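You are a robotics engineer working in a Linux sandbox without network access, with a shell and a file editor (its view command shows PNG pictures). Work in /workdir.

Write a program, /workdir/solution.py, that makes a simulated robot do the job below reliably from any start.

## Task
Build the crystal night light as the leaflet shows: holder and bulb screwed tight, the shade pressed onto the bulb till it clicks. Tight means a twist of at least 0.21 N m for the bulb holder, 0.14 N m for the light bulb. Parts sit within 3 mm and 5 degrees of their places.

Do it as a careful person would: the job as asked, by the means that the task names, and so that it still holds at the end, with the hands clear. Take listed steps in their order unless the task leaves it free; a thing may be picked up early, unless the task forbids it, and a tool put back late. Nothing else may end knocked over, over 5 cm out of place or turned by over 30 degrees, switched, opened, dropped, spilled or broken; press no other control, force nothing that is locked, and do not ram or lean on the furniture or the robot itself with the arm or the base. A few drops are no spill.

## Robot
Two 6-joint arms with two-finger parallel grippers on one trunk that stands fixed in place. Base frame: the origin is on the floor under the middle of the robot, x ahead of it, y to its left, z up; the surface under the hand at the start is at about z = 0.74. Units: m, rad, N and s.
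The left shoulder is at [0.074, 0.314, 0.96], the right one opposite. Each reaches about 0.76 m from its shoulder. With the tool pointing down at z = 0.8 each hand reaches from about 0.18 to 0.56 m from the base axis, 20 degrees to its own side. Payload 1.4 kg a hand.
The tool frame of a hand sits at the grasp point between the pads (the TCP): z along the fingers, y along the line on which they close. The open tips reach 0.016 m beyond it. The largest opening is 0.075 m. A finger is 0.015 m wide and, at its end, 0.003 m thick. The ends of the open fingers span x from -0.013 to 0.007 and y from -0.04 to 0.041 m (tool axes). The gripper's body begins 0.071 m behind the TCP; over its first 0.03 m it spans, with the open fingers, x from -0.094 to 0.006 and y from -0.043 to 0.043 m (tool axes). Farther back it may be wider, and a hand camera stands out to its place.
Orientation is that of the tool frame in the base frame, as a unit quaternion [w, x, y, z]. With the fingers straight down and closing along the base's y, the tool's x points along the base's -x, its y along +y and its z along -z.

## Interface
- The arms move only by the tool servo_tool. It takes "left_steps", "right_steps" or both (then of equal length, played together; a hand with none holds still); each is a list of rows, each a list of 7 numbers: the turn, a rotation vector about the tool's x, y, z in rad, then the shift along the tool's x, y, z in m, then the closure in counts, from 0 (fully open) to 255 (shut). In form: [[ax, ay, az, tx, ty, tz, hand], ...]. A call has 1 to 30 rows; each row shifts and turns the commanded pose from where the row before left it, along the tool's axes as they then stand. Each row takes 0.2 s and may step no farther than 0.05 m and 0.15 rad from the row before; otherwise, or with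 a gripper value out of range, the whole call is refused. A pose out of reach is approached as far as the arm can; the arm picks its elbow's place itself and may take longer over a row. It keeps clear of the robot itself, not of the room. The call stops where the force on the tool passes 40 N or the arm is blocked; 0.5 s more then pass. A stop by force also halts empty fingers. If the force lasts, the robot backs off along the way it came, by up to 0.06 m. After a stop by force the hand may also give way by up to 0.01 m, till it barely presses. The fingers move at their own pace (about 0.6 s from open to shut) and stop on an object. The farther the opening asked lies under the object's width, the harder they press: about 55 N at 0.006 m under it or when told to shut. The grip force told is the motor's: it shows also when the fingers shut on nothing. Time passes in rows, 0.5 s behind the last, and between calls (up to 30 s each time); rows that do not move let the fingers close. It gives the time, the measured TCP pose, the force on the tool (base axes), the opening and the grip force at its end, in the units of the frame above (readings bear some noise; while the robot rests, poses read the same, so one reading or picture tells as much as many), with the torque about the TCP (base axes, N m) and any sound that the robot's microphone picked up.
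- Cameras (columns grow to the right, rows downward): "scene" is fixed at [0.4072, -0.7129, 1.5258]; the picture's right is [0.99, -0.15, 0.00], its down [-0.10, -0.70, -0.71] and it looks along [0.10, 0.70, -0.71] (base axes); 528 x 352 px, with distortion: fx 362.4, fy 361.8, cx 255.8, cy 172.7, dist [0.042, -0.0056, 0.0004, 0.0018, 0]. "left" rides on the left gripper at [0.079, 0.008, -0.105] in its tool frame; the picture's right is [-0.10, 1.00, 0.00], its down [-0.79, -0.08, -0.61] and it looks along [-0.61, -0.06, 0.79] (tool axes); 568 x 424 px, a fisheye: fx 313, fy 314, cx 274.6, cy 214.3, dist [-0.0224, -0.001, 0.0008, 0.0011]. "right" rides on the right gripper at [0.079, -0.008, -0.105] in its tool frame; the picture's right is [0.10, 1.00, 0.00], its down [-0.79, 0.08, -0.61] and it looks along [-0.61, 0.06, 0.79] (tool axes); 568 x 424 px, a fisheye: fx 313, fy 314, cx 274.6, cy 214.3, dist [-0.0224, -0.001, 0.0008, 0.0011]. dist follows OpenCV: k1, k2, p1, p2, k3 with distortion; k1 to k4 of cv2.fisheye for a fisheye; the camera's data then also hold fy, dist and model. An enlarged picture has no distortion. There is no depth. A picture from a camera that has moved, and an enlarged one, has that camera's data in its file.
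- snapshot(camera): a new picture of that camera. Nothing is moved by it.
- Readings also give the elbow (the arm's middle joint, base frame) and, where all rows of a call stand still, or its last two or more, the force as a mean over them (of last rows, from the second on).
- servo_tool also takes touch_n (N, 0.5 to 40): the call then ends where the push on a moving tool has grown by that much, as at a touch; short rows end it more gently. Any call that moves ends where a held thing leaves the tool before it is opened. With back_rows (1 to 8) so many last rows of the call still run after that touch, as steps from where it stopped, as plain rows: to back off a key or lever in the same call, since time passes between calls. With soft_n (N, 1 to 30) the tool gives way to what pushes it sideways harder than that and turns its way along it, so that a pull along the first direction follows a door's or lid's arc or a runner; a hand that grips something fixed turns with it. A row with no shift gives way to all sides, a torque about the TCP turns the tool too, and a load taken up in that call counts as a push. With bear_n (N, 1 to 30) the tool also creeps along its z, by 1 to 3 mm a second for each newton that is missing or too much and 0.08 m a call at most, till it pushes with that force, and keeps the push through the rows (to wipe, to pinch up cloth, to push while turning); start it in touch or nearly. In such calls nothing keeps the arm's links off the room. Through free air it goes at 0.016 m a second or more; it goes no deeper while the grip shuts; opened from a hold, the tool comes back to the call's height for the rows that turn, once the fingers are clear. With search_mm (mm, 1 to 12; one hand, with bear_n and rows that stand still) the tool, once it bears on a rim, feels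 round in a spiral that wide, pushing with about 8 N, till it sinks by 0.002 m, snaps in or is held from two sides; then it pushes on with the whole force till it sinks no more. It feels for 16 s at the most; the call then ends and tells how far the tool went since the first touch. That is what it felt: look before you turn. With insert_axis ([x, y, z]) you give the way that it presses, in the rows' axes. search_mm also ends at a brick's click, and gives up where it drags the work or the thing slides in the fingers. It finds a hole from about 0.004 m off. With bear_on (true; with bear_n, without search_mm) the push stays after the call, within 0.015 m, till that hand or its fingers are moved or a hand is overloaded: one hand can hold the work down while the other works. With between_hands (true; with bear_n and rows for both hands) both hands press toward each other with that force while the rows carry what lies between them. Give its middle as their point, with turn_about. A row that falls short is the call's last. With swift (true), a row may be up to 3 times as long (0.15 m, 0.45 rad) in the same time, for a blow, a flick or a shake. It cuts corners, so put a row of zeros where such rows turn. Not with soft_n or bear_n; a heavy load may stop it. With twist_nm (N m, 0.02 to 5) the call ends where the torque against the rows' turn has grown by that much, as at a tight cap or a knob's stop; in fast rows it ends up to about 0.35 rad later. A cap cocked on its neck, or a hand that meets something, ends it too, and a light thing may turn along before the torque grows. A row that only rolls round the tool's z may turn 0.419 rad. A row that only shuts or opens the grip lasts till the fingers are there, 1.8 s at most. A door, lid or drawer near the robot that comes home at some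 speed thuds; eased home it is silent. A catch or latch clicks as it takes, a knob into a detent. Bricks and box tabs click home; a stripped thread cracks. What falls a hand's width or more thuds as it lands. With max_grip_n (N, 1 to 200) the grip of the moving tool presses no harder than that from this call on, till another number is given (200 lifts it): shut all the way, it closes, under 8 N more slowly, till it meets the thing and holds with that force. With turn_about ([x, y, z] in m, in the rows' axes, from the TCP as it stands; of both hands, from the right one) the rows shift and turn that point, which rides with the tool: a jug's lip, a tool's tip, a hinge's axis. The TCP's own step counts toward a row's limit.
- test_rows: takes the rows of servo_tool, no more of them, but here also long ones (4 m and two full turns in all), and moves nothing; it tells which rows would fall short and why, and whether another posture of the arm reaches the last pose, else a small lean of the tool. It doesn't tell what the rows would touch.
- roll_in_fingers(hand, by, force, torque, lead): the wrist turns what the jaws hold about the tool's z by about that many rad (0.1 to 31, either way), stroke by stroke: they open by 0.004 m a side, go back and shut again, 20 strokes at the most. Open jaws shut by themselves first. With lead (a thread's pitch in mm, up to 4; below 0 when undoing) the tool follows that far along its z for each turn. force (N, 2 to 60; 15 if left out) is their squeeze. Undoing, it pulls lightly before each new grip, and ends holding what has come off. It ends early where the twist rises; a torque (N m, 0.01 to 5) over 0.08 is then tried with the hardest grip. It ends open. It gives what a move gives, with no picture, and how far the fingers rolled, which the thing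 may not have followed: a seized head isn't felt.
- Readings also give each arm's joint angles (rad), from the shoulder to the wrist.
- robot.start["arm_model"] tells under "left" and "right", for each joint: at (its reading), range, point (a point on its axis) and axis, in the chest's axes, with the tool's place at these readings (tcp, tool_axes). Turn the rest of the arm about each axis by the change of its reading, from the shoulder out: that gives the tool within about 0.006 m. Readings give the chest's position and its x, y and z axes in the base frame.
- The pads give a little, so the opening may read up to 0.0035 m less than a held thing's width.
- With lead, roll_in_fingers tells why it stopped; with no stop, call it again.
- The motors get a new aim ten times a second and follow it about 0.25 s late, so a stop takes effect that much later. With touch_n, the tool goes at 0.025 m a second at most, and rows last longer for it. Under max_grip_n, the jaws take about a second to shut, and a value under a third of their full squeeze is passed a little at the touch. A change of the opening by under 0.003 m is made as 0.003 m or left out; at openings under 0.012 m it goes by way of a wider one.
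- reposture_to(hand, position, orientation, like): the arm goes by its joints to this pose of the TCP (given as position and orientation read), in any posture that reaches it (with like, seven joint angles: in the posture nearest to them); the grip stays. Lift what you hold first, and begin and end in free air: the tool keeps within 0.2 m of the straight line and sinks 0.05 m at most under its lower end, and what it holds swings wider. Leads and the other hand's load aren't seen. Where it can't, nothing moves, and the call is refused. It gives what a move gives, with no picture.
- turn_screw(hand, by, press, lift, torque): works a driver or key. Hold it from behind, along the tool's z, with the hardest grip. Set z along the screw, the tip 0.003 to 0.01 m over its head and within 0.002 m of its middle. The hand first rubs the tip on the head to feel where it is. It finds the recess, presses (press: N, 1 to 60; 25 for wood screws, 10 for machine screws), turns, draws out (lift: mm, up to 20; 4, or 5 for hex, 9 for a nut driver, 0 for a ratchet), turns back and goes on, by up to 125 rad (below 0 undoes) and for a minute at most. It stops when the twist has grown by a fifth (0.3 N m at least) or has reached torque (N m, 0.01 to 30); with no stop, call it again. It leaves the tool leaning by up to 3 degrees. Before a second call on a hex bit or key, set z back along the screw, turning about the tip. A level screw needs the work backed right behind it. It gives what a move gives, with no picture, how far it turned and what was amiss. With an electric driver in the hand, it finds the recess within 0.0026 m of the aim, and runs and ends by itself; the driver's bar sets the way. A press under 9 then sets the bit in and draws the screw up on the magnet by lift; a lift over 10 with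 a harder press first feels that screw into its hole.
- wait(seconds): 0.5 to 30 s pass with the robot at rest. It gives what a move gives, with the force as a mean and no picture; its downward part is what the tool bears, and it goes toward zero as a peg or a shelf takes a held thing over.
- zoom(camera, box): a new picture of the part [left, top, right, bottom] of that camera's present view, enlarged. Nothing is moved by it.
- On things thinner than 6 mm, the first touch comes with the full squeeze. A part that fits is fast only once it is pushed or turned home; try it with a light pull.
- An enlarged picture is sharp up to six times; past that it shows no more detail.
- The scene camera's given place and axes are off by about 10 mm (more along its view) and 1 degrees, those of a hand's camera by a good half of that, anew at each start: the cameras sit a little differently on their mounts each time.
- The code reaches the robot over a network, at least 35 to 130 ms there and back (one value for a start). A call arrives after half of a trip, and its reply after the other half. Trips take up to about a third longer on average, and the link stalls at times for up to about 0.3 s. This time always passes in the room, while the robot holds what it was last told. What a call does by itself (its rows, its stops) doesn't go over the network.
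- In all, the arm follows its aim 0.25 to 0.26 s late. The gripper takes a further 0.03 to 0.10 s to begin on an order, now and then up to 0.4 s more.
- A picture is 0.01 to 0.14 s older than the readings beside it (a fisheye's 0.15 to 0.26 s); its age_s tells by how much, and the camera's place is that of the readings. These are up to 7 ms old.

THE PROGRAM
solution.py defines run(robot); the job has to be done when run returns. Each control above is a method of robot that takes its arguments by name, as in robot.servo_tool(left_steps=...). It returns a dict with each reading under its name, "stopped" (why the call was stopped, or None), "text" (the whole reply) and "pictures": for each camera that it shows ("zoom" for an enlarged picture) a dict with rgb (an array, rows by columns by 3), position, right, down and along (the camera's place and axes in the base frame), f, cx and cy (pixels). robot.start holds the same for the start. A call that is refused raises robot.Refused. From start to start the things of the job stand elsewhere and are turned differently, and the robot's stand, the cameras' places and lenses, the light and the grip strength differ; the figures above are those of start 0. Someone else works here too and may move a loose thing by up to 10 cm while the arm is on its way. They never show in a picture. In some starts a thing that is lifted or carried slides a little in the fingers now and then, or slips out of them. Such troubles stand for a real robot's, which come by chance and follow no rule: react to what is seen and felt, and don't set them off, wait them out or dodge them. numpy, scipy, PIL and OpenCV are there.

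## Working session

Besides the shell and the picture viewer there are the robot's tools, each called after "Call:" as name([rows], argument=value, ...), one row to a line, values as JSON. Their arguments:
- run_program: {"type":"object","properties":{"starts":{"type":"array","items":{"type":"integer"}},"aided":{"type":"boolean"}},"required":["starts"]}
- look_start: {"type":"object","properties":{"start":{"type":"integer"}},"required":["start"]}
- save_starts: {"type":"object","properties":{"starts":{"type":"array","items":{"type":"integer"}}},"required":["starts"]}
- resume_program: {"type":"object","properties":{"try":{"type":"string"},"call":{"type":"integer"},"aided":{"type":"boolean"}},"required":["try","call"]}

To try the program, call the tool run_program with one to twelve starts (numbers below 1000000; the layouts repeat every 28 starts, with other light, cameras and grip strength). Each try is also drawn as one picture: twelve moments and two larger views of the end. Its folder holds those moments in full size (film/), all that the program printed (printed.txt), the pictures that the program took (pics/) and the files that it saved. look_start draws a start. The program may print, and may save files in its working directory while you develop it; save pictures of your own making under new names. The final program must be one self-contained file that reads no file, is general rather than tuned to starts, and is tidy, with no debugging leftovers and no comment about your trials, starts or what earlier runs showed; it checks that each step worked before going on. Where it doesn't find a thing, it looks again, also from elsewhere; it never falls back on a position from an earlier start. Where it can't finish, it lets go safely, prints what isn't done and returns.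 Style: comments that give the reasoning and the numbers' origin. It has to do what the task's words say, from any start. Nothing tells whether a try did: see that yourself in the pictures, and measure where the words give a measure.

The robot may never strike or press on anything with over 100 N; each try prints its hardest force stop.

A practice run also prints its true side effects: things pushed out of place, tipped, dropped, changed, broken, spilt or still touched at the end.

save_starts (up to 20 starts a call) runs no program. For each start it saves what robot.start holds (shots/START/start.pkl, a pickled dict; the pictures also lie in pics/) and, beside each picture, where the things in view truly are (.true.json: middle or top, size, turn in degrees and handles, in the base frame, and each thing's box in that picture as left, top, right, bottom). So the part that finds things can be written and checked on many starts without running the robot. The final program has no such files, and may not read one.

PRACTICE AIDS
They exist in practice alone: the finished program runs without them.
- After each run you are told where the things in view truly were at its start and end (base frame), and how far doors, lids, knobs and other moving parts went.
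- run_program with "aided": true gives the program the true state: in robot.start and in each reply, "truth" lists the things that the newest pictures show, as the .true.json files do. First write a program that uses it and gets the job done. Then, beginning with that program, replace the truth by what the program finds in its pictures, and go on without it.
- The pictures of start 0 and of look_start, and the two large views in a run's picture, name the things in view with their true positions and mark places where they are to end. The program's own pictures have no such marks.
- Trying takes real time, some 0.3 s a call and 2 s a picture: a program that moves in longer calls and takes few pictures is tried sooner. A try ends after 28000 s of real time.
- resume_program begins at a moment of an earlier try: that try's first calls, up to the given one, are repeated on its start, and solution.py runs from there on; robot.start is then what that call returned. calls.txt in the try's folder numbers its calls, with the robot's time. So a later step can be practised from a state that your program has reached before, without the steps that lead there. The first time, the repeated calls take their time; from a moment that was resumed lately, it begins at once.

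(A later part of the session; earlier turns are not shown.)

```bash
cd /workdir && cat src/ga_map.py
```

```text
# ----------------------------------------------------------------------------------------------
# The table seen from above: where each part may be, the boards and the table's edge
# ----------------------------------------------------------------------------------------------
CELL = 0.002
GRID = np.stack(np.meshgrid(np.arange(0.15, 0.8, CELL), np.arange(-0.68, 0.68, CELL), [0.0], indexing="ij"), -1)[:, :, 0]


class Looks:
    """How a part shows from above: its radius there and its middle's usual height (m); its colour against the table's, as the
    logarithms of brightness, red over blue and excess of green; how far each of these may be off
    (twice what different light makes of them); the mix of them in which it stands out, and by how
    much at least; and the tilts (degrees) at which it can rest, on the level or over a board's edge."""

    def __init__(self, size, height, colour, bounds, mix, contrast, tilts):
        self.size, self.height, self.colour, self.bounds = size, height, np.array(colour), np.array(bounds)
        self.mix, self.contrast, self.tilts = np.array(mix, np.float32), contrast, tilts


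WARM, DARK, BRIGHT = (0, 1, 3), (-1, 0, 0), (1, 1, 0)
LOOKS = {  # large things first, since a small one's likeness can be found in them
    SHADE: Looks(0.062, 0.055, (-1.0, 0.41, 0.08), (0.7, 0.25, 0.07), WARM, 0.2, (0, 104)),
    FOOT: Looks(0.052, 0.0, (-1.0, 0.54, 0.04), (0.6, 0.25, 0.04), WARM, 0.25, (0,)),
    DISH: Looks(0.034, 0.018, (-1.0, 1.05, 0.26), (0.9, 0.7, 0.18), WARM, 0.5, (0, 18, 150)),
    BULB: Looks(0.022, 0.022, (0.15, 0.05, -0.01), (0.3, 0.17, 0.03), BRIGHT, 0.08, (70,)),
    HOLDER: Looks(0.02, 0.021, (-1.55, 0.03, 0.0), (0.7, 0.28, 0.035), DARK, 0.35, (0, 90, 180)),
    COLLAR: Looks(0.017, 0.012, (-1.1, 0.56, 0.04), (0.7, 0.22, 0.04), WARM, 0.3, (0, 22, 90, 180)),
    SLEEVE: Looks(0.017, 0.022, (-0.8, 0.46, -0.02), (0.8, 0.24, 0.03), WARM, 0.15, (0, 90)),
    BEAD: Looks(0.012, 0.012, (-0.9, 0.85, 0.22), (0.8, 0.45, 0.12), WARM, 0.5, (0, 40, 90)),
    LARGE_BALL: Looks(0.023, 0.026, (-0.45, 0.11, 0.045), (0.6, 0.22, 0.03), WARM, 0.07, (0,)),
    SMALL_BALL: Looks(0.019, 0.022, (-0.45, 0.11, 0.045), (0.6, 0.22, 0.03), WARM, 0.07, (0,)),
}
# The boards' pegs and socket block, which hold nothing: (ahead, left, width, height) from the middle, mm.
STUDS = {"left": [(-75, 70, 9, 10), (-75, -70, 9, 10), (-51, 0, 9, 10), (54, 70, 9, 10), (54, -70, 9, 10), (69, 0, 9, 10)],
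         "right": [(-75, 61, 31, 14), (-75, -51, 9, 10)]}
BOARD_HALF = (0.13, 0.12, BOARD / 2)


def top_view(view, height):
    """The picture's colours laid on the level plane at that height; NaN where it isn't seen."""
    points = GRID + height * UP
    u = view.project(points)
    seen = view.usable(u) & ~view.covered(points) & (unit(view.eye - points)[..., 2] > 0.42)
    seen = cv2.erode(seen.astype(np.uint8), np.ones((7, 7))) > 0
    r, g, b = cv2.split(np.log(cv2.remap(cv2.GaussianBlur(view.rgb, (0, 0), 0.8), u.astype(np.float32), None, cv2.INTER_LINEAR) + 4))
    colours = np.dstack([(r + g + b) / 3, r - b, g - (r + b) / 2])
    # The bare table is the brightest wide surface.
    middle = colours[seen & (np.abs(GRID[..., 0] - 0.42) < 0.2) & (np.abs(GRID[..., 1]) < 0.55)]
    colours -= np.median(middle[middle[:, 0] > np.quantile(middle[:, 0], 0.7)], 0)
    return np.where(seen[..., None], colours, np.nan)


def smoothed(image, width):
    """Local mean that leaves out NaN; NaN where too little is known."""
    known = np.isfinite(image).astype(np.float32)
    weight = cv2.GaussianBlur(known, (0, 0), width / CELL)
    return np.where(weight > 0.7, cv2.GaussianBlur(np.nan_to_num(image), (0, 0), width / CELL) / (weight + 1e-6), np.nan)


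def blobs(shape, top):
    """Places where something of a part's size and colour stands out from all round it, best first."""
    looks = LOOKS[shape]
    signal = top @ looks.mix
    inside, width = np.nan_to_num(smoothed(signal, 0.5 * looks.size), nan=-9), int(looks.size / CELL) * 2 + 1
    inside[GRID[..., 0] < 0.18] = -9  # the robot's own beam reaches 0.171 m ahead
    found = []
    for i, k in np.argwhere((inside == cv2.dilate(inside, np.ones((width, width)))) & (inside > -9)):
        near = np.s_[max(i - width, 0):i + width, max(k - width, 0):k + width]
        out = np.linalg.norm(GRID[near] - GRID[i, k], axis=2) / looks.size + 0 * signal[near]
        disc, ring = out < 0.9, (out > 1.3) & (out < 1.7)
        if ring.sum() > 20:
            # The part may fill only half the disc, and a neighbour a quarter of the ring.
            colour = np.median(top[near][disc & (signal[near] >= np.median(signal[near][disc]))], 0)
            off = np.abs(colour - looks.colour) / looks.bounds
            if off.max() < 1 and colour @ looks.mix - np.quantile(signal[near][ring], 0.75) > looks.contrast:
                found.append((norm(off), GRID[i, k] + (TABLE + looks.height) * UP))
    return [place for _, place in sorted(found, key=lambda f: f[0])]


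def merged(tops):
    """The median of several top views."""
    count = np.isfinite(tops).sum(0, keepdims=True)
    return np.take_along_axis(np.sort(tops, 0), count // 2 * (count > 1), 0)[0]


def find_board(top, side):
    """The board on that side: the rectangle that is most clearly darker and bluer just inside its rim."""
    blue = np.nan_to_num(np.clip(-top[..., 1] - 0.4 * top[..., 0], 0.08, 0.26) - 0.17)
    mine = (np.abs(GRID[..., 1] * MIRROR[side][1] - 0.28) < 0.2) & (np.abs(GRID[..., 0] - 0.44) < 0.18)
    patch = np.stack(np.meshgrid(*[np.arange(-100, 101) * CELL] * 2, [0.0], indexing="ij"), -1)[:, :, 0]

    def best(yaw):
        out = Box([0, 0, 0], BOARD_HALF, yaw).outside(patch)
        stamp = (np.clip(-out / CELL, -1, 1) * np.exp(-(out / 0.02) ** 2)).astype(np.float32)
        score = cv2.filter2D(blue, -1, stamp, borderType=cv2.BORDER_CONSTANT) * mine
        return score.max(), score.argmax(), yaw

    rough = max(best(yaw) for yaw in np.arange(-44, 45, 4) * DEG)[2]
    _, cell, yaw = max(best(rough + more) for more in np.arange(-3, 3.1, 0.5) * DEG)
    return Box(GRID.reshape(-1, 3)[cell] + (TABLE + BOARD / 2) * UP, BOARD_HALF, yaw)


def front_edge(top):
    """How far ahead the table begins; before it lies the floor, which is dark and brown."""
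    light = (top[..., 0] - top[..., 1])[:, np.abs(GRID[0, :, 1]) < 0.5]
    floor = (light < -0.75).sum(1) >= (light > -0.75).sum(1)
    return GRID[np.argmin(floor), 0, 0]


# ----------------------------------------------------------------------------------------------
# Finding things
# ----------------------------------------------------------------------------------------------
# Places to look from, for the left hand: x, y, z of the TCP, heading and lean (degrees).  They are
# over the rod's tip, cover the table's half, and turn each joint both ways for the calibration.
LOOKOUTS = [(0.26, 0.3, 0.99, 0, 0), (0.42, 0.3, 0.98, 0, 5), (0.38, 0.25, 0.98, 70, 0), (0.36, 0.38, 0.98, -80, 0),
            (0.32, 0.15, 1.0, -45, 12), (0.3, 0.42, 0.98, 25, 5), (0.46, 0.2, 0.99, -10, 20)]
OWN = {"left": [FOOT] + STACK, "right": [FOOT, HOLDER, BULB, SHADE]}  # what lies in front of each arm
# More places for a thing that has got away: far ahead, far out, close to the robot and in the middle.
OUTPOSTS = [(0.5, 0.4, 0.98, 15, 20), (0.3, 0.55, 0.98, 60, 10), (0.24, 0.12, 1.0, -70, 5), (0.42, 0.05, 1.01, -35, 25)]
# Leans and headings aside (degrees) for a close look from above and from the side.
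FROM_ABOVE = [(10, 0), (5, -70), (5, 70), (25, 0), (25, -50), (25, 50), (40, 0), (45, -70), (45, 70), (45, -35), (45, 35), (55, 0)]
FROM_THE_SIDE = [(50, 0), (50, -40), (50, 40), (60, 0)]


class Finder(Eyes):
    def knows(self, shape):
        return shape in self.room.things and self.room.things[shape].score > 0

    def identify(self, view, shape, centre, doubt, step):
        """The best fit of a part near that place, whichever way it rests."""
        return self.match(view, shape, centre, tilted(LOOKS[shape].tilts, step), doubt, 0.05 if shape is FOOT else 0.2)

    def scan(self, arm, shapes, doubt):
        """Takes a picture and looks in it for those parts, each within doubt (m) of its place if it has one."""
        view, things = arm.snapshot(), self.room.things
        top = top_view(view, TABLE + 0.02)
        taken = [things[s] for s in things if self.knows(s) and s not in shapes and s not in self.lamp[1:]]
        for shape in (s for s in LOOKS if s in shapes):
            known = things[shape] if self.knows(shape) else None
            wide, near, others = 0.008 + 0.45 * shape.size, [], []
            for place in blobs(shape, top):
                sight = np.linspace(place + 0.015 * UP, view.eye, 80)
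                if norm(place - view.eye) < 0.55 and all(t.distance(sight).min() > 0 for t in taken):
                    (near if known and norm(flat(known.centre - place)) < doubt + shape.radius / 2 else others).append(place)
            fits = [self.match(view, shape, place, [known.axis], wide) for place in near]
            best = max((f for f in fits if f.score > 0.5 and f.shown > 0.7), key=lambda f: f.score, default=None)
            if best:
                arm.cal.note(view, best, known.mark)
            fits = [self.identify(view, shape, place, wide, 30) for place in others[:5] if not best or known.score < 0.68]
            for rough in sorted((f for f in fits if f.score > 0.42 and f.shown > 0.7), key=lambda f: -f.score)[:2]:
                # Likenesses fit with up to 0.57, the parts themselves with 0.6 to 0.9.  One elsewhere has to
                # fit better than the first, unless that is gone and may have been moved there.
                moved = known and not best and norm(known.centre - rough.centre) < 0.13
                least = 0.6 if moved else known.score + 0.03 if known else 0.48 if shape is FOOT else 0.56
                close = arm.zoom(rough.centre, 1.3 * shape.size + 0.006)
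                fit = self.identify(close, shape, rough.centre, 0.005 + 0.15 * shape.size, 15)
                thing = Thing(shape, fit.centre, UP if shape is FOOT else fit.axis, fit.score)
                thing.mark = Mark(*self.room.rest_height(thing))
                self.show(close, [fit], "new", fit.centre * 1000, angle(fit.axis, UP) / DEG, (fit.centre[2] - thing.mark.height) * 1000, rough.score, least)
                # Its size in the picture tells its distance, and so whether it rests on the table.
                if fit.score > least and abs(fit.centre[2] - thing.mark.height) < doubt:
                    if known:
                        arm.cal.forget(known.mark)
                    things[shape], known, best = thing, thing, fit
                    arm.cal.note(close, fit, thing.mark)
            if best:
                taken.append(Thing(shape, best.centre, best.axis))
        if FOOT in things:
            self.shift_lamp(things[FOOT].centre)
        self.show(view, [Fit(t.shape, t.centre, t.axis) for t in taken], "scan", quiet=True)
        return view

    def visit(self, arm, p, rot):
        """Takes the hand to a pose to look from, if it can go there with room to spare."""
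        q = arm.cal.joints(p, rot)
        if joint_room(q) < 0.04 or arm.clearance(q) < 0.025:
            return False
        try:
            arm.route(q)
        except Trouble:
            return False
        arm.travel(q, rest=2)
        return True

    def lookouts(self, arm, places, point=None):
        """Takes the hand to each of those lookouts in turn; given a point, to those that face it first."""
        mirror = MIRROR[arm.side]
        poses = [(np.array(place[:3]) * mirror, attitude(place[3] * DEG * mirror[1], place[4] * DEG)) for place in places]
        if point is not None:
            poses.sort(key=lambda pose: angle(pose[1].T @ (point - pose[0]) - arm.cal.eye, CLEAR_SIGHT))
        return (pose for pose in poses if self.visit(arm, *pose))

    def close_looks(self, arm, thing, ways):
        """Takes the camera near to a thing, in each of those ways in turn."""
        for lean, aside in ways:
            rot = attitude(arm.heading(thing.centre) + aside * DEG, lean * DEG)
            if self.visit(arm, thing.centre - rot @ (arm.cal.eye + (0.16 + 2 * thing.shape.size) * CLEAR_SIGHT), rot):
                yield lean

    def calibrate(self, arm):
        places = arm.cal.solve()
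        for thing in self.room.things.values():
            thing.centre = places.get(thing.mark, thing.centre)

    def survey(self, arm):
        """Calibrates the arm and maps its half of the table."""
        views = []
        for _ in self.lookouts(arm, LOOKOUTS):
            if not arm.cal.tips:
                arm.grip(WIDEST)
                self.find_fingertips(arm)
                arm.grip(0)  # shut fingers hide less
                self.calibrate(arm)
            # Errors of 6 degrees misplace a thing by 5 cm at first.
            views.append(self.scan(arm, OWN[arm.side], 0.05 if len(views) < 3 else 0.025))
            self.calibrate(arm)
        if not arm.cal.tips or len(arm.cal.sightings) < 6:
            raise Trouble("the %s camera has seen too little to guide its hand" % arm.side)
        for view in views:
            (view.eye, view.axes), view.tool = arm.cal.camera(view.q), arm.cal.tool(view.q)
        top = merged([top_view(view, TABLE + BOARD / 2) for view in views])
        board = find_board(top, arm.side)
        self.room.boards.append(board)
        for x, y, width, height in np.array(STUDS[arm.side]) * 1e-3:
            self.room.studs.append(Box(board.centre + board.axes @ [x, y, (BOARD + height) / 2],
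                                       [width / 2, width / 2, height / 2], np.arctan2(*board.axes[1::-1, 0])))
        self.room.front = max(self.room.front, front_edge(top))
        for shape in self.room.things.keys() & OWN[arm.side]:
            thing = self.room.things[shape]
            thing.mark.height, thing.mark.doubt = self.room.rest_height(thing)
        self.calibrate(arm)

    def owner(self, shape):
        return self.left if shape in OWN["left"] else self.right

    def locate(self, shape):
        """Searches the table for a thing whose place isn't known, beginning where it was last."""
        last, owner = self.room.things.get(shape), self.owner(shape)
        self.say("LOCATE", shape.name)
        for arm in (owner, owner.other):
            arm.other.park()
            arm.closure = 255
            for _ in self.lookouts(arm, LOOKOUTS + OUTPOSTS, last and np.r_[last.centre[:2], TABLE]):
                self.scan(arm, [shape], 0.025)
                if self.knows(shape):
                    return
        raise Trouble("the %s can't be found" % shape.name)

    def look_round(self, arm, shape):
        """Finds a part if need be, and checks from above that the loose things near it have stayed put."""
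        if not self.knows(shape):
            self.locate(shape)
        arm.other.park()
        arm.closure = 255
        centre = self.room.things[shape].centre
        if next(self.lookouts(arm, LOOKOUTS, centre), None):
            near = [s for s, t in self.room.things.items() if s not in self.lamp and norm(flat(t.centre - centre)) < 0.25]
            self.scan(arm, near + [FOOT] * (len(self.lamp) == 1), 0.025)

    def inspect(self, arm, thing):
        """Looks at a part from near, and from more sides till it is plain which way its axis points."""
        shape, looks = thing.shape, []

        def margin(axis):
            """By how much the fits with that axis beat the others, over all looks."""
            total = 0
            for fits in looks:
                along = np.array([f.axis @ axis for f in fits])
                same = (np.abs(along) if GRIPS[shape].either_end else along) > np.cos(20 * DEG)
                scores = np.array([f.score for f in fits])
                total += max(scores[same], default=scores.min()) - max(scores[~same], default=0.45)
            return total

        for _ in self.close_looks(arm, thing, FROM_ABOVE):
            view = self.close_up(arm, shape, thing.centre, 0.016)
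            fit = self.identify(view, shape, thing.centre, 0.016, 15)
            self.show(view, [fit], "inspect", (fit.centre - thing.centre) * 1000, angle(fit.axis, UP) / DEG, angle(fit.axis, thing.axis) / DEG)
            if fit.score < 0.5:
                if looks:
                    continue
                raise Lost(shape)
            thing.centre = fit.centre
            looks.append(mouths(view, fit) if shape in BALLS else [fit, self.match(view, shape, fit.centre, [-fit.axis], 0.004)])
            best = max((f for fits in looks for f in fits), key=lambda f: margin(f.axis) + 0.01 * f.score)
            thing.axis = best.axis
            self.say("  margin", margin(best.axis), [round(f.score, 2) for f in looks[-1]], angle(best.axis, UP) / DEG)
            if margin(best.axis) > 0.08 or len(looks) == 6:
                break
        if GRIPS[shape].either_end and thing.axis[2] < 0:
            thing.axis = -thing.axis
        if angle(thing.axis, UP) < 4 * DEG:  # as near as it can be told, it stands flat
            thing.axis = UP
```

```bash
cd /workdir && cat src/h_hands.py src/i_build.py
```

```text
# ----------------------------------------------------------------------------------------------
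# Taking things and putting them down
# ----------------------------------------------------------------------------------------------
ANY_LEAN = np.array([-130, 131]) * DEG
# Where on the pads (x, z) the part may sit, from the safest place to the corner of the fingers.
SEATS = np.array([(-2, 0, 4), (-1, 0, 8), (0, 0, 10), (0.8, 0, 11.5), (1.4, 0, 12.5), (2, 0, 13.4)]) * 1e-3


class Grasp:
    def __init__(self, p, rot, hold, cost, seat):
        self.p, self.rot, self.hold, self.cost = p, rot, hold, cost
        self.kind = (round(lean_of(hold.axis) / DEG), seat)  # grasps of one kind hold the part alike


class Hands(Finder):
    def __init__(self, robot):
        super().__init__(robot)
        self.tried = {}

    def grasps(self, arm, thing, leans):
        """The ways to take a thing at such leans that are in reach and clear of the rest, cheapest first."""
        shape, grip = thing.shape, GRIPS[thing.shape]
        ends = [thing.axis, -thing.axis] if grip.either_end else [thing.axis]
        yaws = np.array([turn(UP * a) for a in np.arange(0, 360, 10) * DEG])
        local = (yaws[:, None] @ np.array([attitude(0, a) for a in np.arange(*leans, 5 * DEG)])).reshape(-1, 3, 3)
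        rot = np.concatenate([np.c_[np.array(across(a)).T, a] @ local for a in ends])
        axis = np.repeat(ends, len(local), 0)
        keep = (rot[:, 2, 2] < 0.05) & (np.abs(rot[:, 2, 1]) < 0.3) & (joint_room(arm.cal.joints(thing.centre, rot)) > -0.1)
        i, k = np.repeat(np.flatnonzero(keep), len(SEATS)), np.tile(np.arange(len(SEATS)), keep.sum())
        rot, axis = rot[i], axis[i]
        p = thing.centre + axis * grip.place - np.einsum("nij,nj->ni", rot, SEATS[k])
        q = arm.cal.joints(p, rot)
        room = np.minimum(joint_room(q), joint_room(arm.cal.joints(p + 0.045 * UP, rot)))
        rot, axis, p, q, room, k = (a[room > 0.08] for a in (rot, axis, p, q, room, k))
        if not len(q):
            return []
        centres, radii = arm.spheres(q, grip.opening, load=False)
        tips = np.r_[TIPS, np.zeros(len(radii) - len(TIPS), bool)]
        floor = self.room.floor_distance(centres) - radii
        others = self.room.distance(centres, [shape]) - radii
        itself = (thing.distance(centres) - radii).min(1)
        low, near, far = floor[:, tips].min(1), others[:, tips].min(1), np.minimum(floor, others)[:, ~tips].min(1)
        ok = (low > 0.0008) & (near > 0.001) & (far > 0.004) & (itself > 0.001)
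        cost = (0.25 * k + 300 * over_by(0.0025, low) + 400 * over_by(0.006, near) + 100 * over_by(0.02, far)
                + 4 * over_by(0.4, room) + 4 * np.abs(rot[:, 2, 1]) + 0.3 * np.abs(q[:, 5]))
        for failed in self.tried.get(shape, []):  # a grasp that has not worked is not tried again soon
            cost += 1.5 * (np.linalg.norm(rot - failed, axis=(1, 2)) < 0.5)
        return [Grasp(p[n], rot[n], Hold(thing, rot[n].T @ (thing.centre - p[n]), rot[n].T @ axis[n]), cost[n], k[n])
                for n in np.argsort(cost) if ok[n]]

    def take(self, arm, grasp):
        """Goes over the thing, looks at it on the way down, grips it and lifts it.

        It stops short and gives False if, seen from near, the thing is turned otherwise than planned.
        """
        thing, rot, seat = grasp.hold.thing, grasp.rot, grasp.hold.centre
        grip, planned = GRIPS[thing.shape], thing.axis
        sign = np.sign(planned @ rot @ grasp.hold.axis)
        self.tried.setdefault(thing.shape, []).append(rot)
        arm.closure = closure_for(grip.opening)
        arm.travel(arm.reach(grasp.p + 0.045 * UP, rot), rest=2)
        for height, doubt in ((0.016, 0.012), (0.004, 0.004)):
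            self.measure(arm, thing, doubt)
            if angle(thing.axis, planned) > 10 * DEG:
                self.tried[thing.shape].pop()
                return False
            arm.line(thing.centre - rot @ seat + height * UP, rot, 0.012)
        self.measure(arm, thing, 0.003)
        n = arm.nudges
        self.say("at grasp", arm.settle(thing.centre - rot @ seat, rot, seat, 0.0012, 0.0009, 0.035), arm.nudges - n, (arm.pose()[0] - thing.centre + rot @ seat) * 1000)
        arm.grip(0, grip.force)
        self.say("gripped", arm.opening, arm.reply[arm.side + "_grasp_force"])
        if abs(arm.opening - grip.width + 0.001) > 0.0035:
            raise Trouble("the %s is not squarely between the fingers" % thing.shape.name)
        p, rot = arm.pose()
        arm.held = Hold(thing, rot.T @ (thing.centre - p) * [1, 0, 1], unit(rot.T @ thing.axis * sign * [1, 0, 1]))
        arm.line(p + 0.04 * UP, rot, rest=2)
        self.check_hold(arm)
        self.tried[thing.shape].pop()
        return True

    def let_go(self, arm):
        arm.grip(GRIPS[arm.unload().shape].opening)

    def free_spots(self, arm, thing):
        """Level places with room round them, those that suit the arm and lie near the thing first."""
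        x, y = np.meshgrid(np.arange(max(0.26, self.room.front + 0.07), 0.56, 0.02), np.arange(-0.46, 0.46, 0.02))
        spots = np.c_[x.ravel(), y.ravel(), [TABLE + 0.012] * x.size]
        edges = np.min([np.abs(b.outside(spots)) for b in self.room.boards], 0)
        space = self.room.distance(spots, [thing.shape]) - thing.shape.reach
        cost = (10 * np.abs(arm.span(spots) - 0.37) + 60 * over_by(0.05, space) + 10 * over_by(0.12, np.abs(spots[:, 1]))
                + 2 * np.linalg.norm(flat(thing.centre - spots), axis=1))
        found = []
        for n in np.argsort(cost):
            if edges[n] > thing.shape.reach + 0.005 and space[n] > 0.02 and all(norm(spots[n] - s) > 0.06 for s in found):
                found.append(spots[n])
        return [np.r_[s[:2], self.room.level(s)] for s in found[:5]]

    def rests(self, user, thing, tilt):
        """Ways for a thing to rest at free spots: standing if it can, or else lying at that tilt with
        its top as near to the robot's side as the wrist may allow."""
        shape = thing.shape
        ways = [(0.0, 0)] * (shape is not BULB) + [(tilt, a) for a in (180, 130, -130, 95, -95, 60, -60, 0) if tilt > 0.3]
        spots = self.free_spots(user, thing)
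        for tilt, azimuth in ways:
            for spot in spots:
                axis = leaning(tilt, user.heading(spot) + azimuth * DEG)
                yield Thing(shape, spot + shape.depth(axis) * UP, axis)

    def lying_tilt(self, thing):
        """A ball rests at any tilt; a thing that is upside down can only be laid on its side at first."""
        return GRIPS[thing.shape].lying or min(angle(thing.axis, UP), np.pi / 2)

    def best_grasp(self, arm, thing, fitness):
        """The cheapest grasp, counting what the fitness function makes of its hold; None if there is none."""
        grasps, extra = self.grasps(arm, thing, GRIPS[thing.shape].leans), {}
        for grasp in grasps:
            if grasp.kind[0] not in extra:
                extra[grasp.kind[0]] = fitness(grasp.hold)
            grasp.cost += extra[grasp.kind[0]]
        return min((g for g in grasps if np.isfinite(g.cost)), key=lambda g: g.cost, default=None)

    def plan_shift(self, user, thing, fitness):
        """An arm, its grasp and its way to put the thing down, so that the user arm can then take it
        for the lamp, with the cost of the worst of the three grasps; failing that, any shift."""
        best = (np.inf, None, None, None)
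        for arm in (user, user.other):
            picks = {g.kind: g for g in reversed(self.grasps(arm, thing, ANY_LEAN))}
            for there in self.rests(user, thing, self.lying_tilt(thing)) if picks else ():
                pairs = [(picks[g.kind], g) for g in self.grasps(arm, there, ANY_LEAN) if g.kind in picks]
                if pairs:
                    pick, drop = min(pairs, key=lambda pair: pair[0].cost + pair[1].cost)
                    then = self.best_grasp(user, there, fitness)
                    cost = max(pick.cost, drop.cost, then.cost if then else 20) + 0.5 * (arm is not user)
                    best = min(best, (cost, arm, pick, drop), key=lambda plan: plan[0])
                    if cost < max(2.5, pick.cost + 0.6):
                        return best
        return best

    def put_down(self, arm, drop):
        """Sets the thing in the hand down where that grasp would take it up."""
        hold, there = arm.held, drop.hold.thing
        axis = drop.rot @ drop.hold.axis

        def over(height):
            if angle(drop.rot @ hold.axis, axis) > 0.2:
                raise Trouble("the %s has turned in the fingers" % there.shape.name)
            rot = swing(drop.rot @ hold.axis, axis) @ drop.rot
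            return there.centre + height * UP - rot @ hold.centre, rot

        arm.travel(arm.reach(*over(0.03)), rest=2)
        try:
            self.check_hold(arm)
        except Trouble:
            pass  # the fingers still feel it, and it has to go down all the same
        arm.line(*over(0.006), 0.012)
        arm.settle(*over(0.0), hold.centre, 0.004, 0.001, 0.03, 4)
        self.let_go(arm)
        p, rot = arm.pose()
        arm.line(p + 0.045 * UP, rot, rest=2)

    def set_aside(self, arm):
        """Puts down whatever the hand holds, at a free spot."""
        hold = arm.held
        self.say("SET ASIDE", hold.thing.shape.name)
        for there in self.rests(arm, hold.thing, self.lying_tilt(hold.thing)):
            for drop in self.grasps(arm, there, ANY_LEAN):
                if angle(drop.hold.axis, hold.axis) < 0.12:
                    return self.put_down(arm, drop)
        raise Trouble("there is no place to put the %s down" % hold.thing.shape.name)

    def fetch(self, user, shape, fitness):
        """Gets a part into that hand, in a hold for which the fitness function gives a finite cost."""
        for arm in (user, user.other):
            if arm.held and not (arm is user and arm.held.thing.shape is shape and np.isfinite(fitness(arm.held))):
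                self.set_aside(arm)
        shifts, inspected = 0, False
        for _ in range(8):
            if user.held:
                return
            if not inspected:
                centre = self.room.things[shape].centre if self.knows(shape) else None
                near = user.other if centre is not None and user.span(centre) > max(0.68, user.other.span(centre)) else user
                self.look_round(near, shape)
                self.inspect(near, self.room.things[shape])
            thing, inspected = self.room.things[shape], True
            arm, pick, drop = user, self.best_grasp(user, thing, fitness), None
            cost = pick.cost if pick else np.inf
            if cost > 3.5 and (shifts < 2 or not pick):
                plan = self.plan_shift(user, thing, fitness)
                if plan[0] + 1 < cost:
                    cost, arm, pick, drop = plan
            if not pick:
                raise Trouble("there is no way to take the %s" % shape.name)
            self.say("=== grasp", shape.name, arm.side, "shift" if drop else "", cost, pick.kind, angle(pick.rot[:, 2], -UP) / DEG)
            self.truth(shape)
            arm.other.park()
            if self.take(arm, pick) and drop:
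                self.put_down(arm, drop)
                shifts, inspected = shifts + 1, False
        if not user.held:
            raise Trouble("the %s could not be taken" % shape.name)


# ----------------------------------------------------------------------------------------------
# Placing the foot and stacking the parts on its rod
# ----------------------------------------------------------------------------------------------
def pivoted(hold, by):
    return Hold(hold.thing, hold.centre, turn([0, by, 0]) @ hold.axis)


def pivot_needed(hold, depth):
    """How far the hand has to lean over so that a rod that deep through the part misses the gripper."""
    for by in np.arange(0, 60, 1) * DEG:
        rod = hold.centre + np.linspace(0, depth, 30)[:, None] * pivoted(hold, by).axis
        if np.min(np.linalg.norm(rod[:, None] - BODY[:, :3], axis=2) - BODY[:, 3]) > 0.015:
            return by
    return by


class Builder(Hands):
    def leeway(self, spots):
        """The room that the foot would have at those places: to the boards and the table's edge, and to the parts."""
        edges = [b.outside(spots) for b in self.room.boards] + [spots[..., 0] - self.room.front]
        parts = [np.linalg.norm(flat(spots - t.centre), axis=-1) - (s.radius if s is SHADE else s.reach)
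                 for s, t in self.room.things.items() if s not in self.lamp]
        return np.min(edges, 0) - FOOT.radius, np.min(parts + [1 + 0 * edges[0]], 0) - FOOT.radius

    def site_cost(self, spots):
        """How badly a place suits the lamp, about 1 for each centimetre.

        From the arms' kinematics: the shade can be pressed with 25 N up to 0.42 m from a first joint,
        the right hand turns far enough up to 0.5 m, and the left gets over the rod up to 0.55 m.
        """
        left, right = self.left.span(spots), self.right.span(spots)
        edges, parts = self.leeway(spots)
        return (100 * (over_by(np.minimum(left, right), 0.42) + over_by(right, 0.5) + over_by(left, 0.55)
                       + over_by(0.34, np.minimum(left, right)) + over_by(0.3, spots[..., 0]) + over_by(0.015, edges))
                + 40 * (over_by(right, 0.42) + over_by(left, 0.5) + over_by(0.04, parts)) + 300 * over_by(0.0, edges))

    def plan_drag(self, site):
        """An arm, a hold on the rod and a heading with which the foot can be drawn to that site."""
        foot, plans = self.room.things[FOOT], []
        top = HEIGHTS[self.lamp[-1]] + self.lamp[-1].top if self.lamp[1:] else 0
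        stops = np.linspace(foot.centre, site, 6)
        # Held higher than 0.1 m, the foot would tip before it slides.
        for arm, height, lean, aside in product((self.right, self.left), (0.07, 0.085, 0.1), (64, 70), range(-60, 61, 15)):
            hold, yaw = hold_at(foot, lean * DEG, height, SEATS[0]), arm.heading(stops[3]) + aside * DEG
            p, rot = upright(hold, stops, yaw)
            q = arm.cal.joints(np.r_[[p[0] - 0.05 * unit(flat(rot[:, 2])) + 0.02 * UP], p, [p[-1] - 0.04 * unit(flat(rot[:, 2]))]], rot)
            if height > top + 0.02 and joint_room(q).min() > 0.12:
                gap = arm.clearance(q, 0.05, self.lamp).min()
                if gap > 0.01:
                    cost = 30 * height + 150 * over_by(0.025, gap) + 3 * over_by(0.4, joint_room(q).min()) + abs(aside) / 100
                    plans.append((cost, arm, hold, yaw))
        return min(plans, key=lambda plan: plan[0])[1:] if plans else None

    def plan_site(self):
        """A better site that the foot can be drawn to in a straight line, and how; None if there is none."""
        here = self.room.things[FOOT].centre
        x, y = np.meshgrid(np.arange(0.26, 0.52, 0.01), np.arange(-0.24, 0.24, 0.01))
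        sites = np.c_[x.ravel(), y.ravel(), [here[2]] * x.size]
        edges, parts = self.leeway(np.linspace(here, sites, 16))
        clear = (edges.min(0) >= min(0.006, edges[0, 0] - 0.001)) & (parts.min(0) >= min(0.012, parts[0, 0] - 0.001))
        cost = np.where(clear, self.site_cost(sites) + 4 * np.linalg.norm(sites - here, axis=1), np.inf)
        for n in np.argsort(cost)[:40:3]:
            if cost[n] < self.site_cost(here) - 1:
                plan = self.plan_drag(sites[n])
                if plan:
                    return (sites[n],) + plan
        return None

    def view_lamp(self, arm):
        """Finds the foot anew from near."""
        foot = self.room.things[FOOT]
        if next(self.close_looks(arm, foot, [(25, 0), (25, -50), (25, 50), (40, 0), (50, 0)]), None):
            self.measure(arm, foot, 0.02, 0.45)

    def place_foot(self):
        """Draws the foot by its rod to where both arms can work on the lamp, unless it stands there."""
        for _ in range(3):
            if not self.knows(FOOT):
                self.locate(FOOT)
            plan = self.plan_site()
            if not plan:
                return
            site, arm, hold, yaw = plan
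            foot, height = hold.thing, (SEATS[0] - hold.centre) @ hold.axis
            self.say("=== drag", arm.side, foot.centre * 1000, site * 1000, height, lean_of(hold.axis) / DEG, self.site_cost(foot.centre), self.site_cost(site))
            arm.other.park()
            self.view_lamp(arm)
            p, rot = upright(hold, foot.centre, yaw)
            back = -unit(flat(rot[:, 2]))
            arm.closure = closure_for(0.05)
            arm.travel(arm.reach(p + 0.05 * back + 0.02 * UP, rot), rest=2)
            view = self.close_up(arm, SHAFT, foot.centre + (height + 0.01) * UP, 0.015)
            fit = self.match(view, SHAFT, foot.centre + (height + 0.01) * UP, [UP], 0.012, 0.02)
            self.show(view, [fit], "shaft", (fit.centre - foot.centre) * 1000)
            if fit.score < 0.6:
                raise Lost(FOOT)
            arm.line(*upright(hold, foot.centre, yaw), 0.015)
            arm.grip(0, 40)
            self.say("  rod gripped", arm.opening)
            if abs(arm.opening - 0.009) > 0.0035:
                raise Lost(FOOT)
            # The soft arm trails by a centimetre or two under the foot's friction, so it aims that far ahead.
            ahead = np.zeros(3)
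            for stop in list(np.linspace(foot.centre, site, 2 + int(norm(site - foot.centre) / 0.04))[1:]) + [site]:
                arm.line(*upright(hold, stop + ahead, yaw), 0.01)
                p, rot = arm.pose()
                self.shift_lamp(p + rot @ SEATS[0])
                ahead += np.clip(0.8 * flat(stop - foot.centre), -0.015, 0.015)
                self.say("  dragged", (p + rot @ SEATS[0] - stop - height * UP) * 1000, ahead * 1000)
                self.truth(FOOT)
            arm.relax()
            arm.grip(0.05)
            arm.line(arm.pose()[0] + 0.04 * back + 0.01 * UP, rot)
            self.view_lamp(arm)
            self.truth(FOOT)

    def way_down(self, hold):
        """The cost of taking a part down the rod in that hold, the best heading for it, and how far
        over its seat it must be let go so that the hand stays clear of what lies around."""
        arm, shape, foot = self.left, hold.thing.shape, self.room.things[FOOT].centre
        if abs(lean_of(hold.axis) - np.mean(GRIPS[shape].leans)) > np.ptp(GRIPS[shape].leans) / 2 + 0.1:
            return np.inf, 0, 0
        late = pivoted(hold, pivot_needed(hold, ROD_TOP - HEIGHTS[shape]))
        gaps, best = np.array([0.002, 0.012, 0.022, 0.035, 0.06]), (np.inf, 0, 0)
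        for yaw in arm.heading(foot) + np.arange(-70, 71, 10) * DEG:
            top = arm.cal.joints(*upright(hold, foot + (ROD_TOP + 0.025 - shape.bottom) * UP, yaw))
            p, rot = upright(late, foot + HEIGHTS[shape] * UP, yaw)
            p = p + gaps[:, None] * UP
            q = arm.cal.joints(np.array([p, p - (shape.radius + 0.022) * unit(flat(rot[:, 2])) + 0.012 * UP]), rot)
            room = min(joint_room(top), joint_room(q).min())
            if room > 0.06:
                clear = arm.clearance(q, GRIPS[shape].opening, self.lamp + [shape], load=False).min(0)
                cost = np.where(clear > 0.005, 40 * gaps + 50 * over_by(0.02, clear), np.inf)
                cost += 4 * over_by(0.35, room) + 0.5 * abs(yaw - arm.heading(foot)) + abs(lean_of(hold.axis) - 42 * DEG)
                best = min(best, (cost.min(), yaw, gaps[cost.argmin()]))
        return best

    def thread(self):
        """Slips the part in the left hand over the rod and guides it down to its seat."""
        arm, hold = self.left, self.left.held
        shape = hold.thing.shape
        cost, yaw, gap = self.way_down(hold)
        self.say("way", cost, (yaw - arm.heading(self.room.things[FOOT].centre)) / DEG, gap)
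        if not np.isfinite(cost):
            raise Trouble("the %s sits badly in the fingers" % shape.name)
        tip = np.r_[self.room.things[FOOT].centre[:2], TABLE + ROD_TOP]

        def over(height):
            """The pose that holds the part's lower end at that height over the rod's tip."""
            return upright(hold, tip + (height - shape.bottom) * UP, yaw)

        arm.travel(arm.reach(*over(0.025)), rest=2)
        self.check_hold(arm)
        tip = self.find_rod(arm, tip, 0.014)
        arm.line(*over(0.014), 0.012)
        arm.settle(*over(0.012), hold.centre, 0.0015, 0.003)
        self.check_hold(arm, 0.003)
        tip = self.find_rod(arm, tip, 0.003)
        for height in (0.005, -0.004):
            n = arm.nudges
            self.say("  step", height, arm.settle(*over(height), hold.centre + shape.bottom * hold.axis, 0.0008, 0.002, 0.04, 8 if height > 0 else 4), arm.nudges - n, (arm.pose()[0] + arm.pose()[1] @ (hold.centre + shape.bottom * hold.axis) - tip - height * UP) * 1000)
        arm.line(*over(-0.015), 0.008)
        self.say("  down", (arm.pose()[0] - over(-0.015)[0]) * 1000)
        self.truth(shape, FOOT)
        # A part that has missed the tip holds the hand back, or gives way in the fingers.
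        if arm.pose()[0][2] - over(-0.015)[0][2] > 0.008 or self.check_hold(arm, 0.003) > 0.005:
            arm.line(*over(0.025), 0.012)
            raise Trouble("the %s has not gone onto the rod" % shape.name)
        seat = HEIGHTS[shape] + gap - ROD_TOP + shape.bottom
        try:
            by = pivot_needed(hold, ROD_TOP - HEIGHTS[shape])
            if by:
                # With a light grip the hand can lean over, while the rod keeps the part upright.
                height = max(seat, shape.bottom - 0.05)
                arm.line(*over(height), 0.008)
                arm.grip(0, 6)
                hold.axis = pivoted(hold, by).axis
                arm.line(*over(height), 0.02, hold.centre, swing_step=0.05)
                self.say("  pivot", by / DEG, (arm.pose()[0] - over(height)[0]) * 1000, arm.opening)
            arm.line(*over(seat), 0.012)
            self.say("  seat", (arm.pose()[0] - over(seat)[0]) * 1000, arm.opening)
        finally:
            arm.held = None
            hold.thing.centre, hold.thing.axis, hold.thing.score = tip + (HEIGHTS[shape] - ROD_TOP) * UP, UP, 0
            arm.grip(GRIPS[shape].opening)
            p, rot = arm.pose()
            arm.line(p - (shape.radius + 0.022) * unit(flat(rot[:, 2])) + 0.012 * UP, rot, rest=2)
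        self.truth(shape, FOOT)
        if not self.seen_on_lamp(arm, shape, 0.003):
            raise Lost(shape)

    def seen_on_lamp(self, arm, shape, slack):
        """Tells whether a part that was last at the lamp sits on it, at most slack (m) off its final
        height.  If so, it counts as part of the lamp from now on."""
        foot, thing = self.room.things[FOOT].centre, self.room.things.get(shape)
        if not thing or norm(flat(thing.centre - foot)) > 0.03:
            return False
        place = np.r_[foot[:2], TABLE + HEIGHTS[shape]]
        for _ in chain([None] * bool(arm.sees(place)), self.close_looks(arm, Thing(shape, place, UP), FROM_THE_SIDE)):
            view = self.close_up(arm, shape, place, 0.012)
            fit = self.match(view, shape, place, [UP], 0.012, 0.03)
            self.show(view, [fit], "on lamp", (fit.centre - place) * 1000)
            # The calibration leaves heights unsure by 3 mm.
            if fit.score > 0.5 and fit.shown > 0.35 and abs(fit.centre[2] - place[2]) < slack + 0.003:
                self.room.things[shape] = Thing(shape, fit.centre, UP)
                self.lamp.append(shape)
                self.shift_lamp(fit.centre)
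                return True
        return False

    def stack(self, shape):
        """Puts the next part on the rod."""
        if not self.knows(FOOT):
            self.locate(FOOT)
        if self.knows(shape) or not self.seen_on_lamp(self.left, shape, 0.003):
            if not self.left.held:
                self.place_foot()
            self.fetch(self.left, shape, lambda hold: self.way_down(hold)[0])
            self.right.park()
            self.thread()
```

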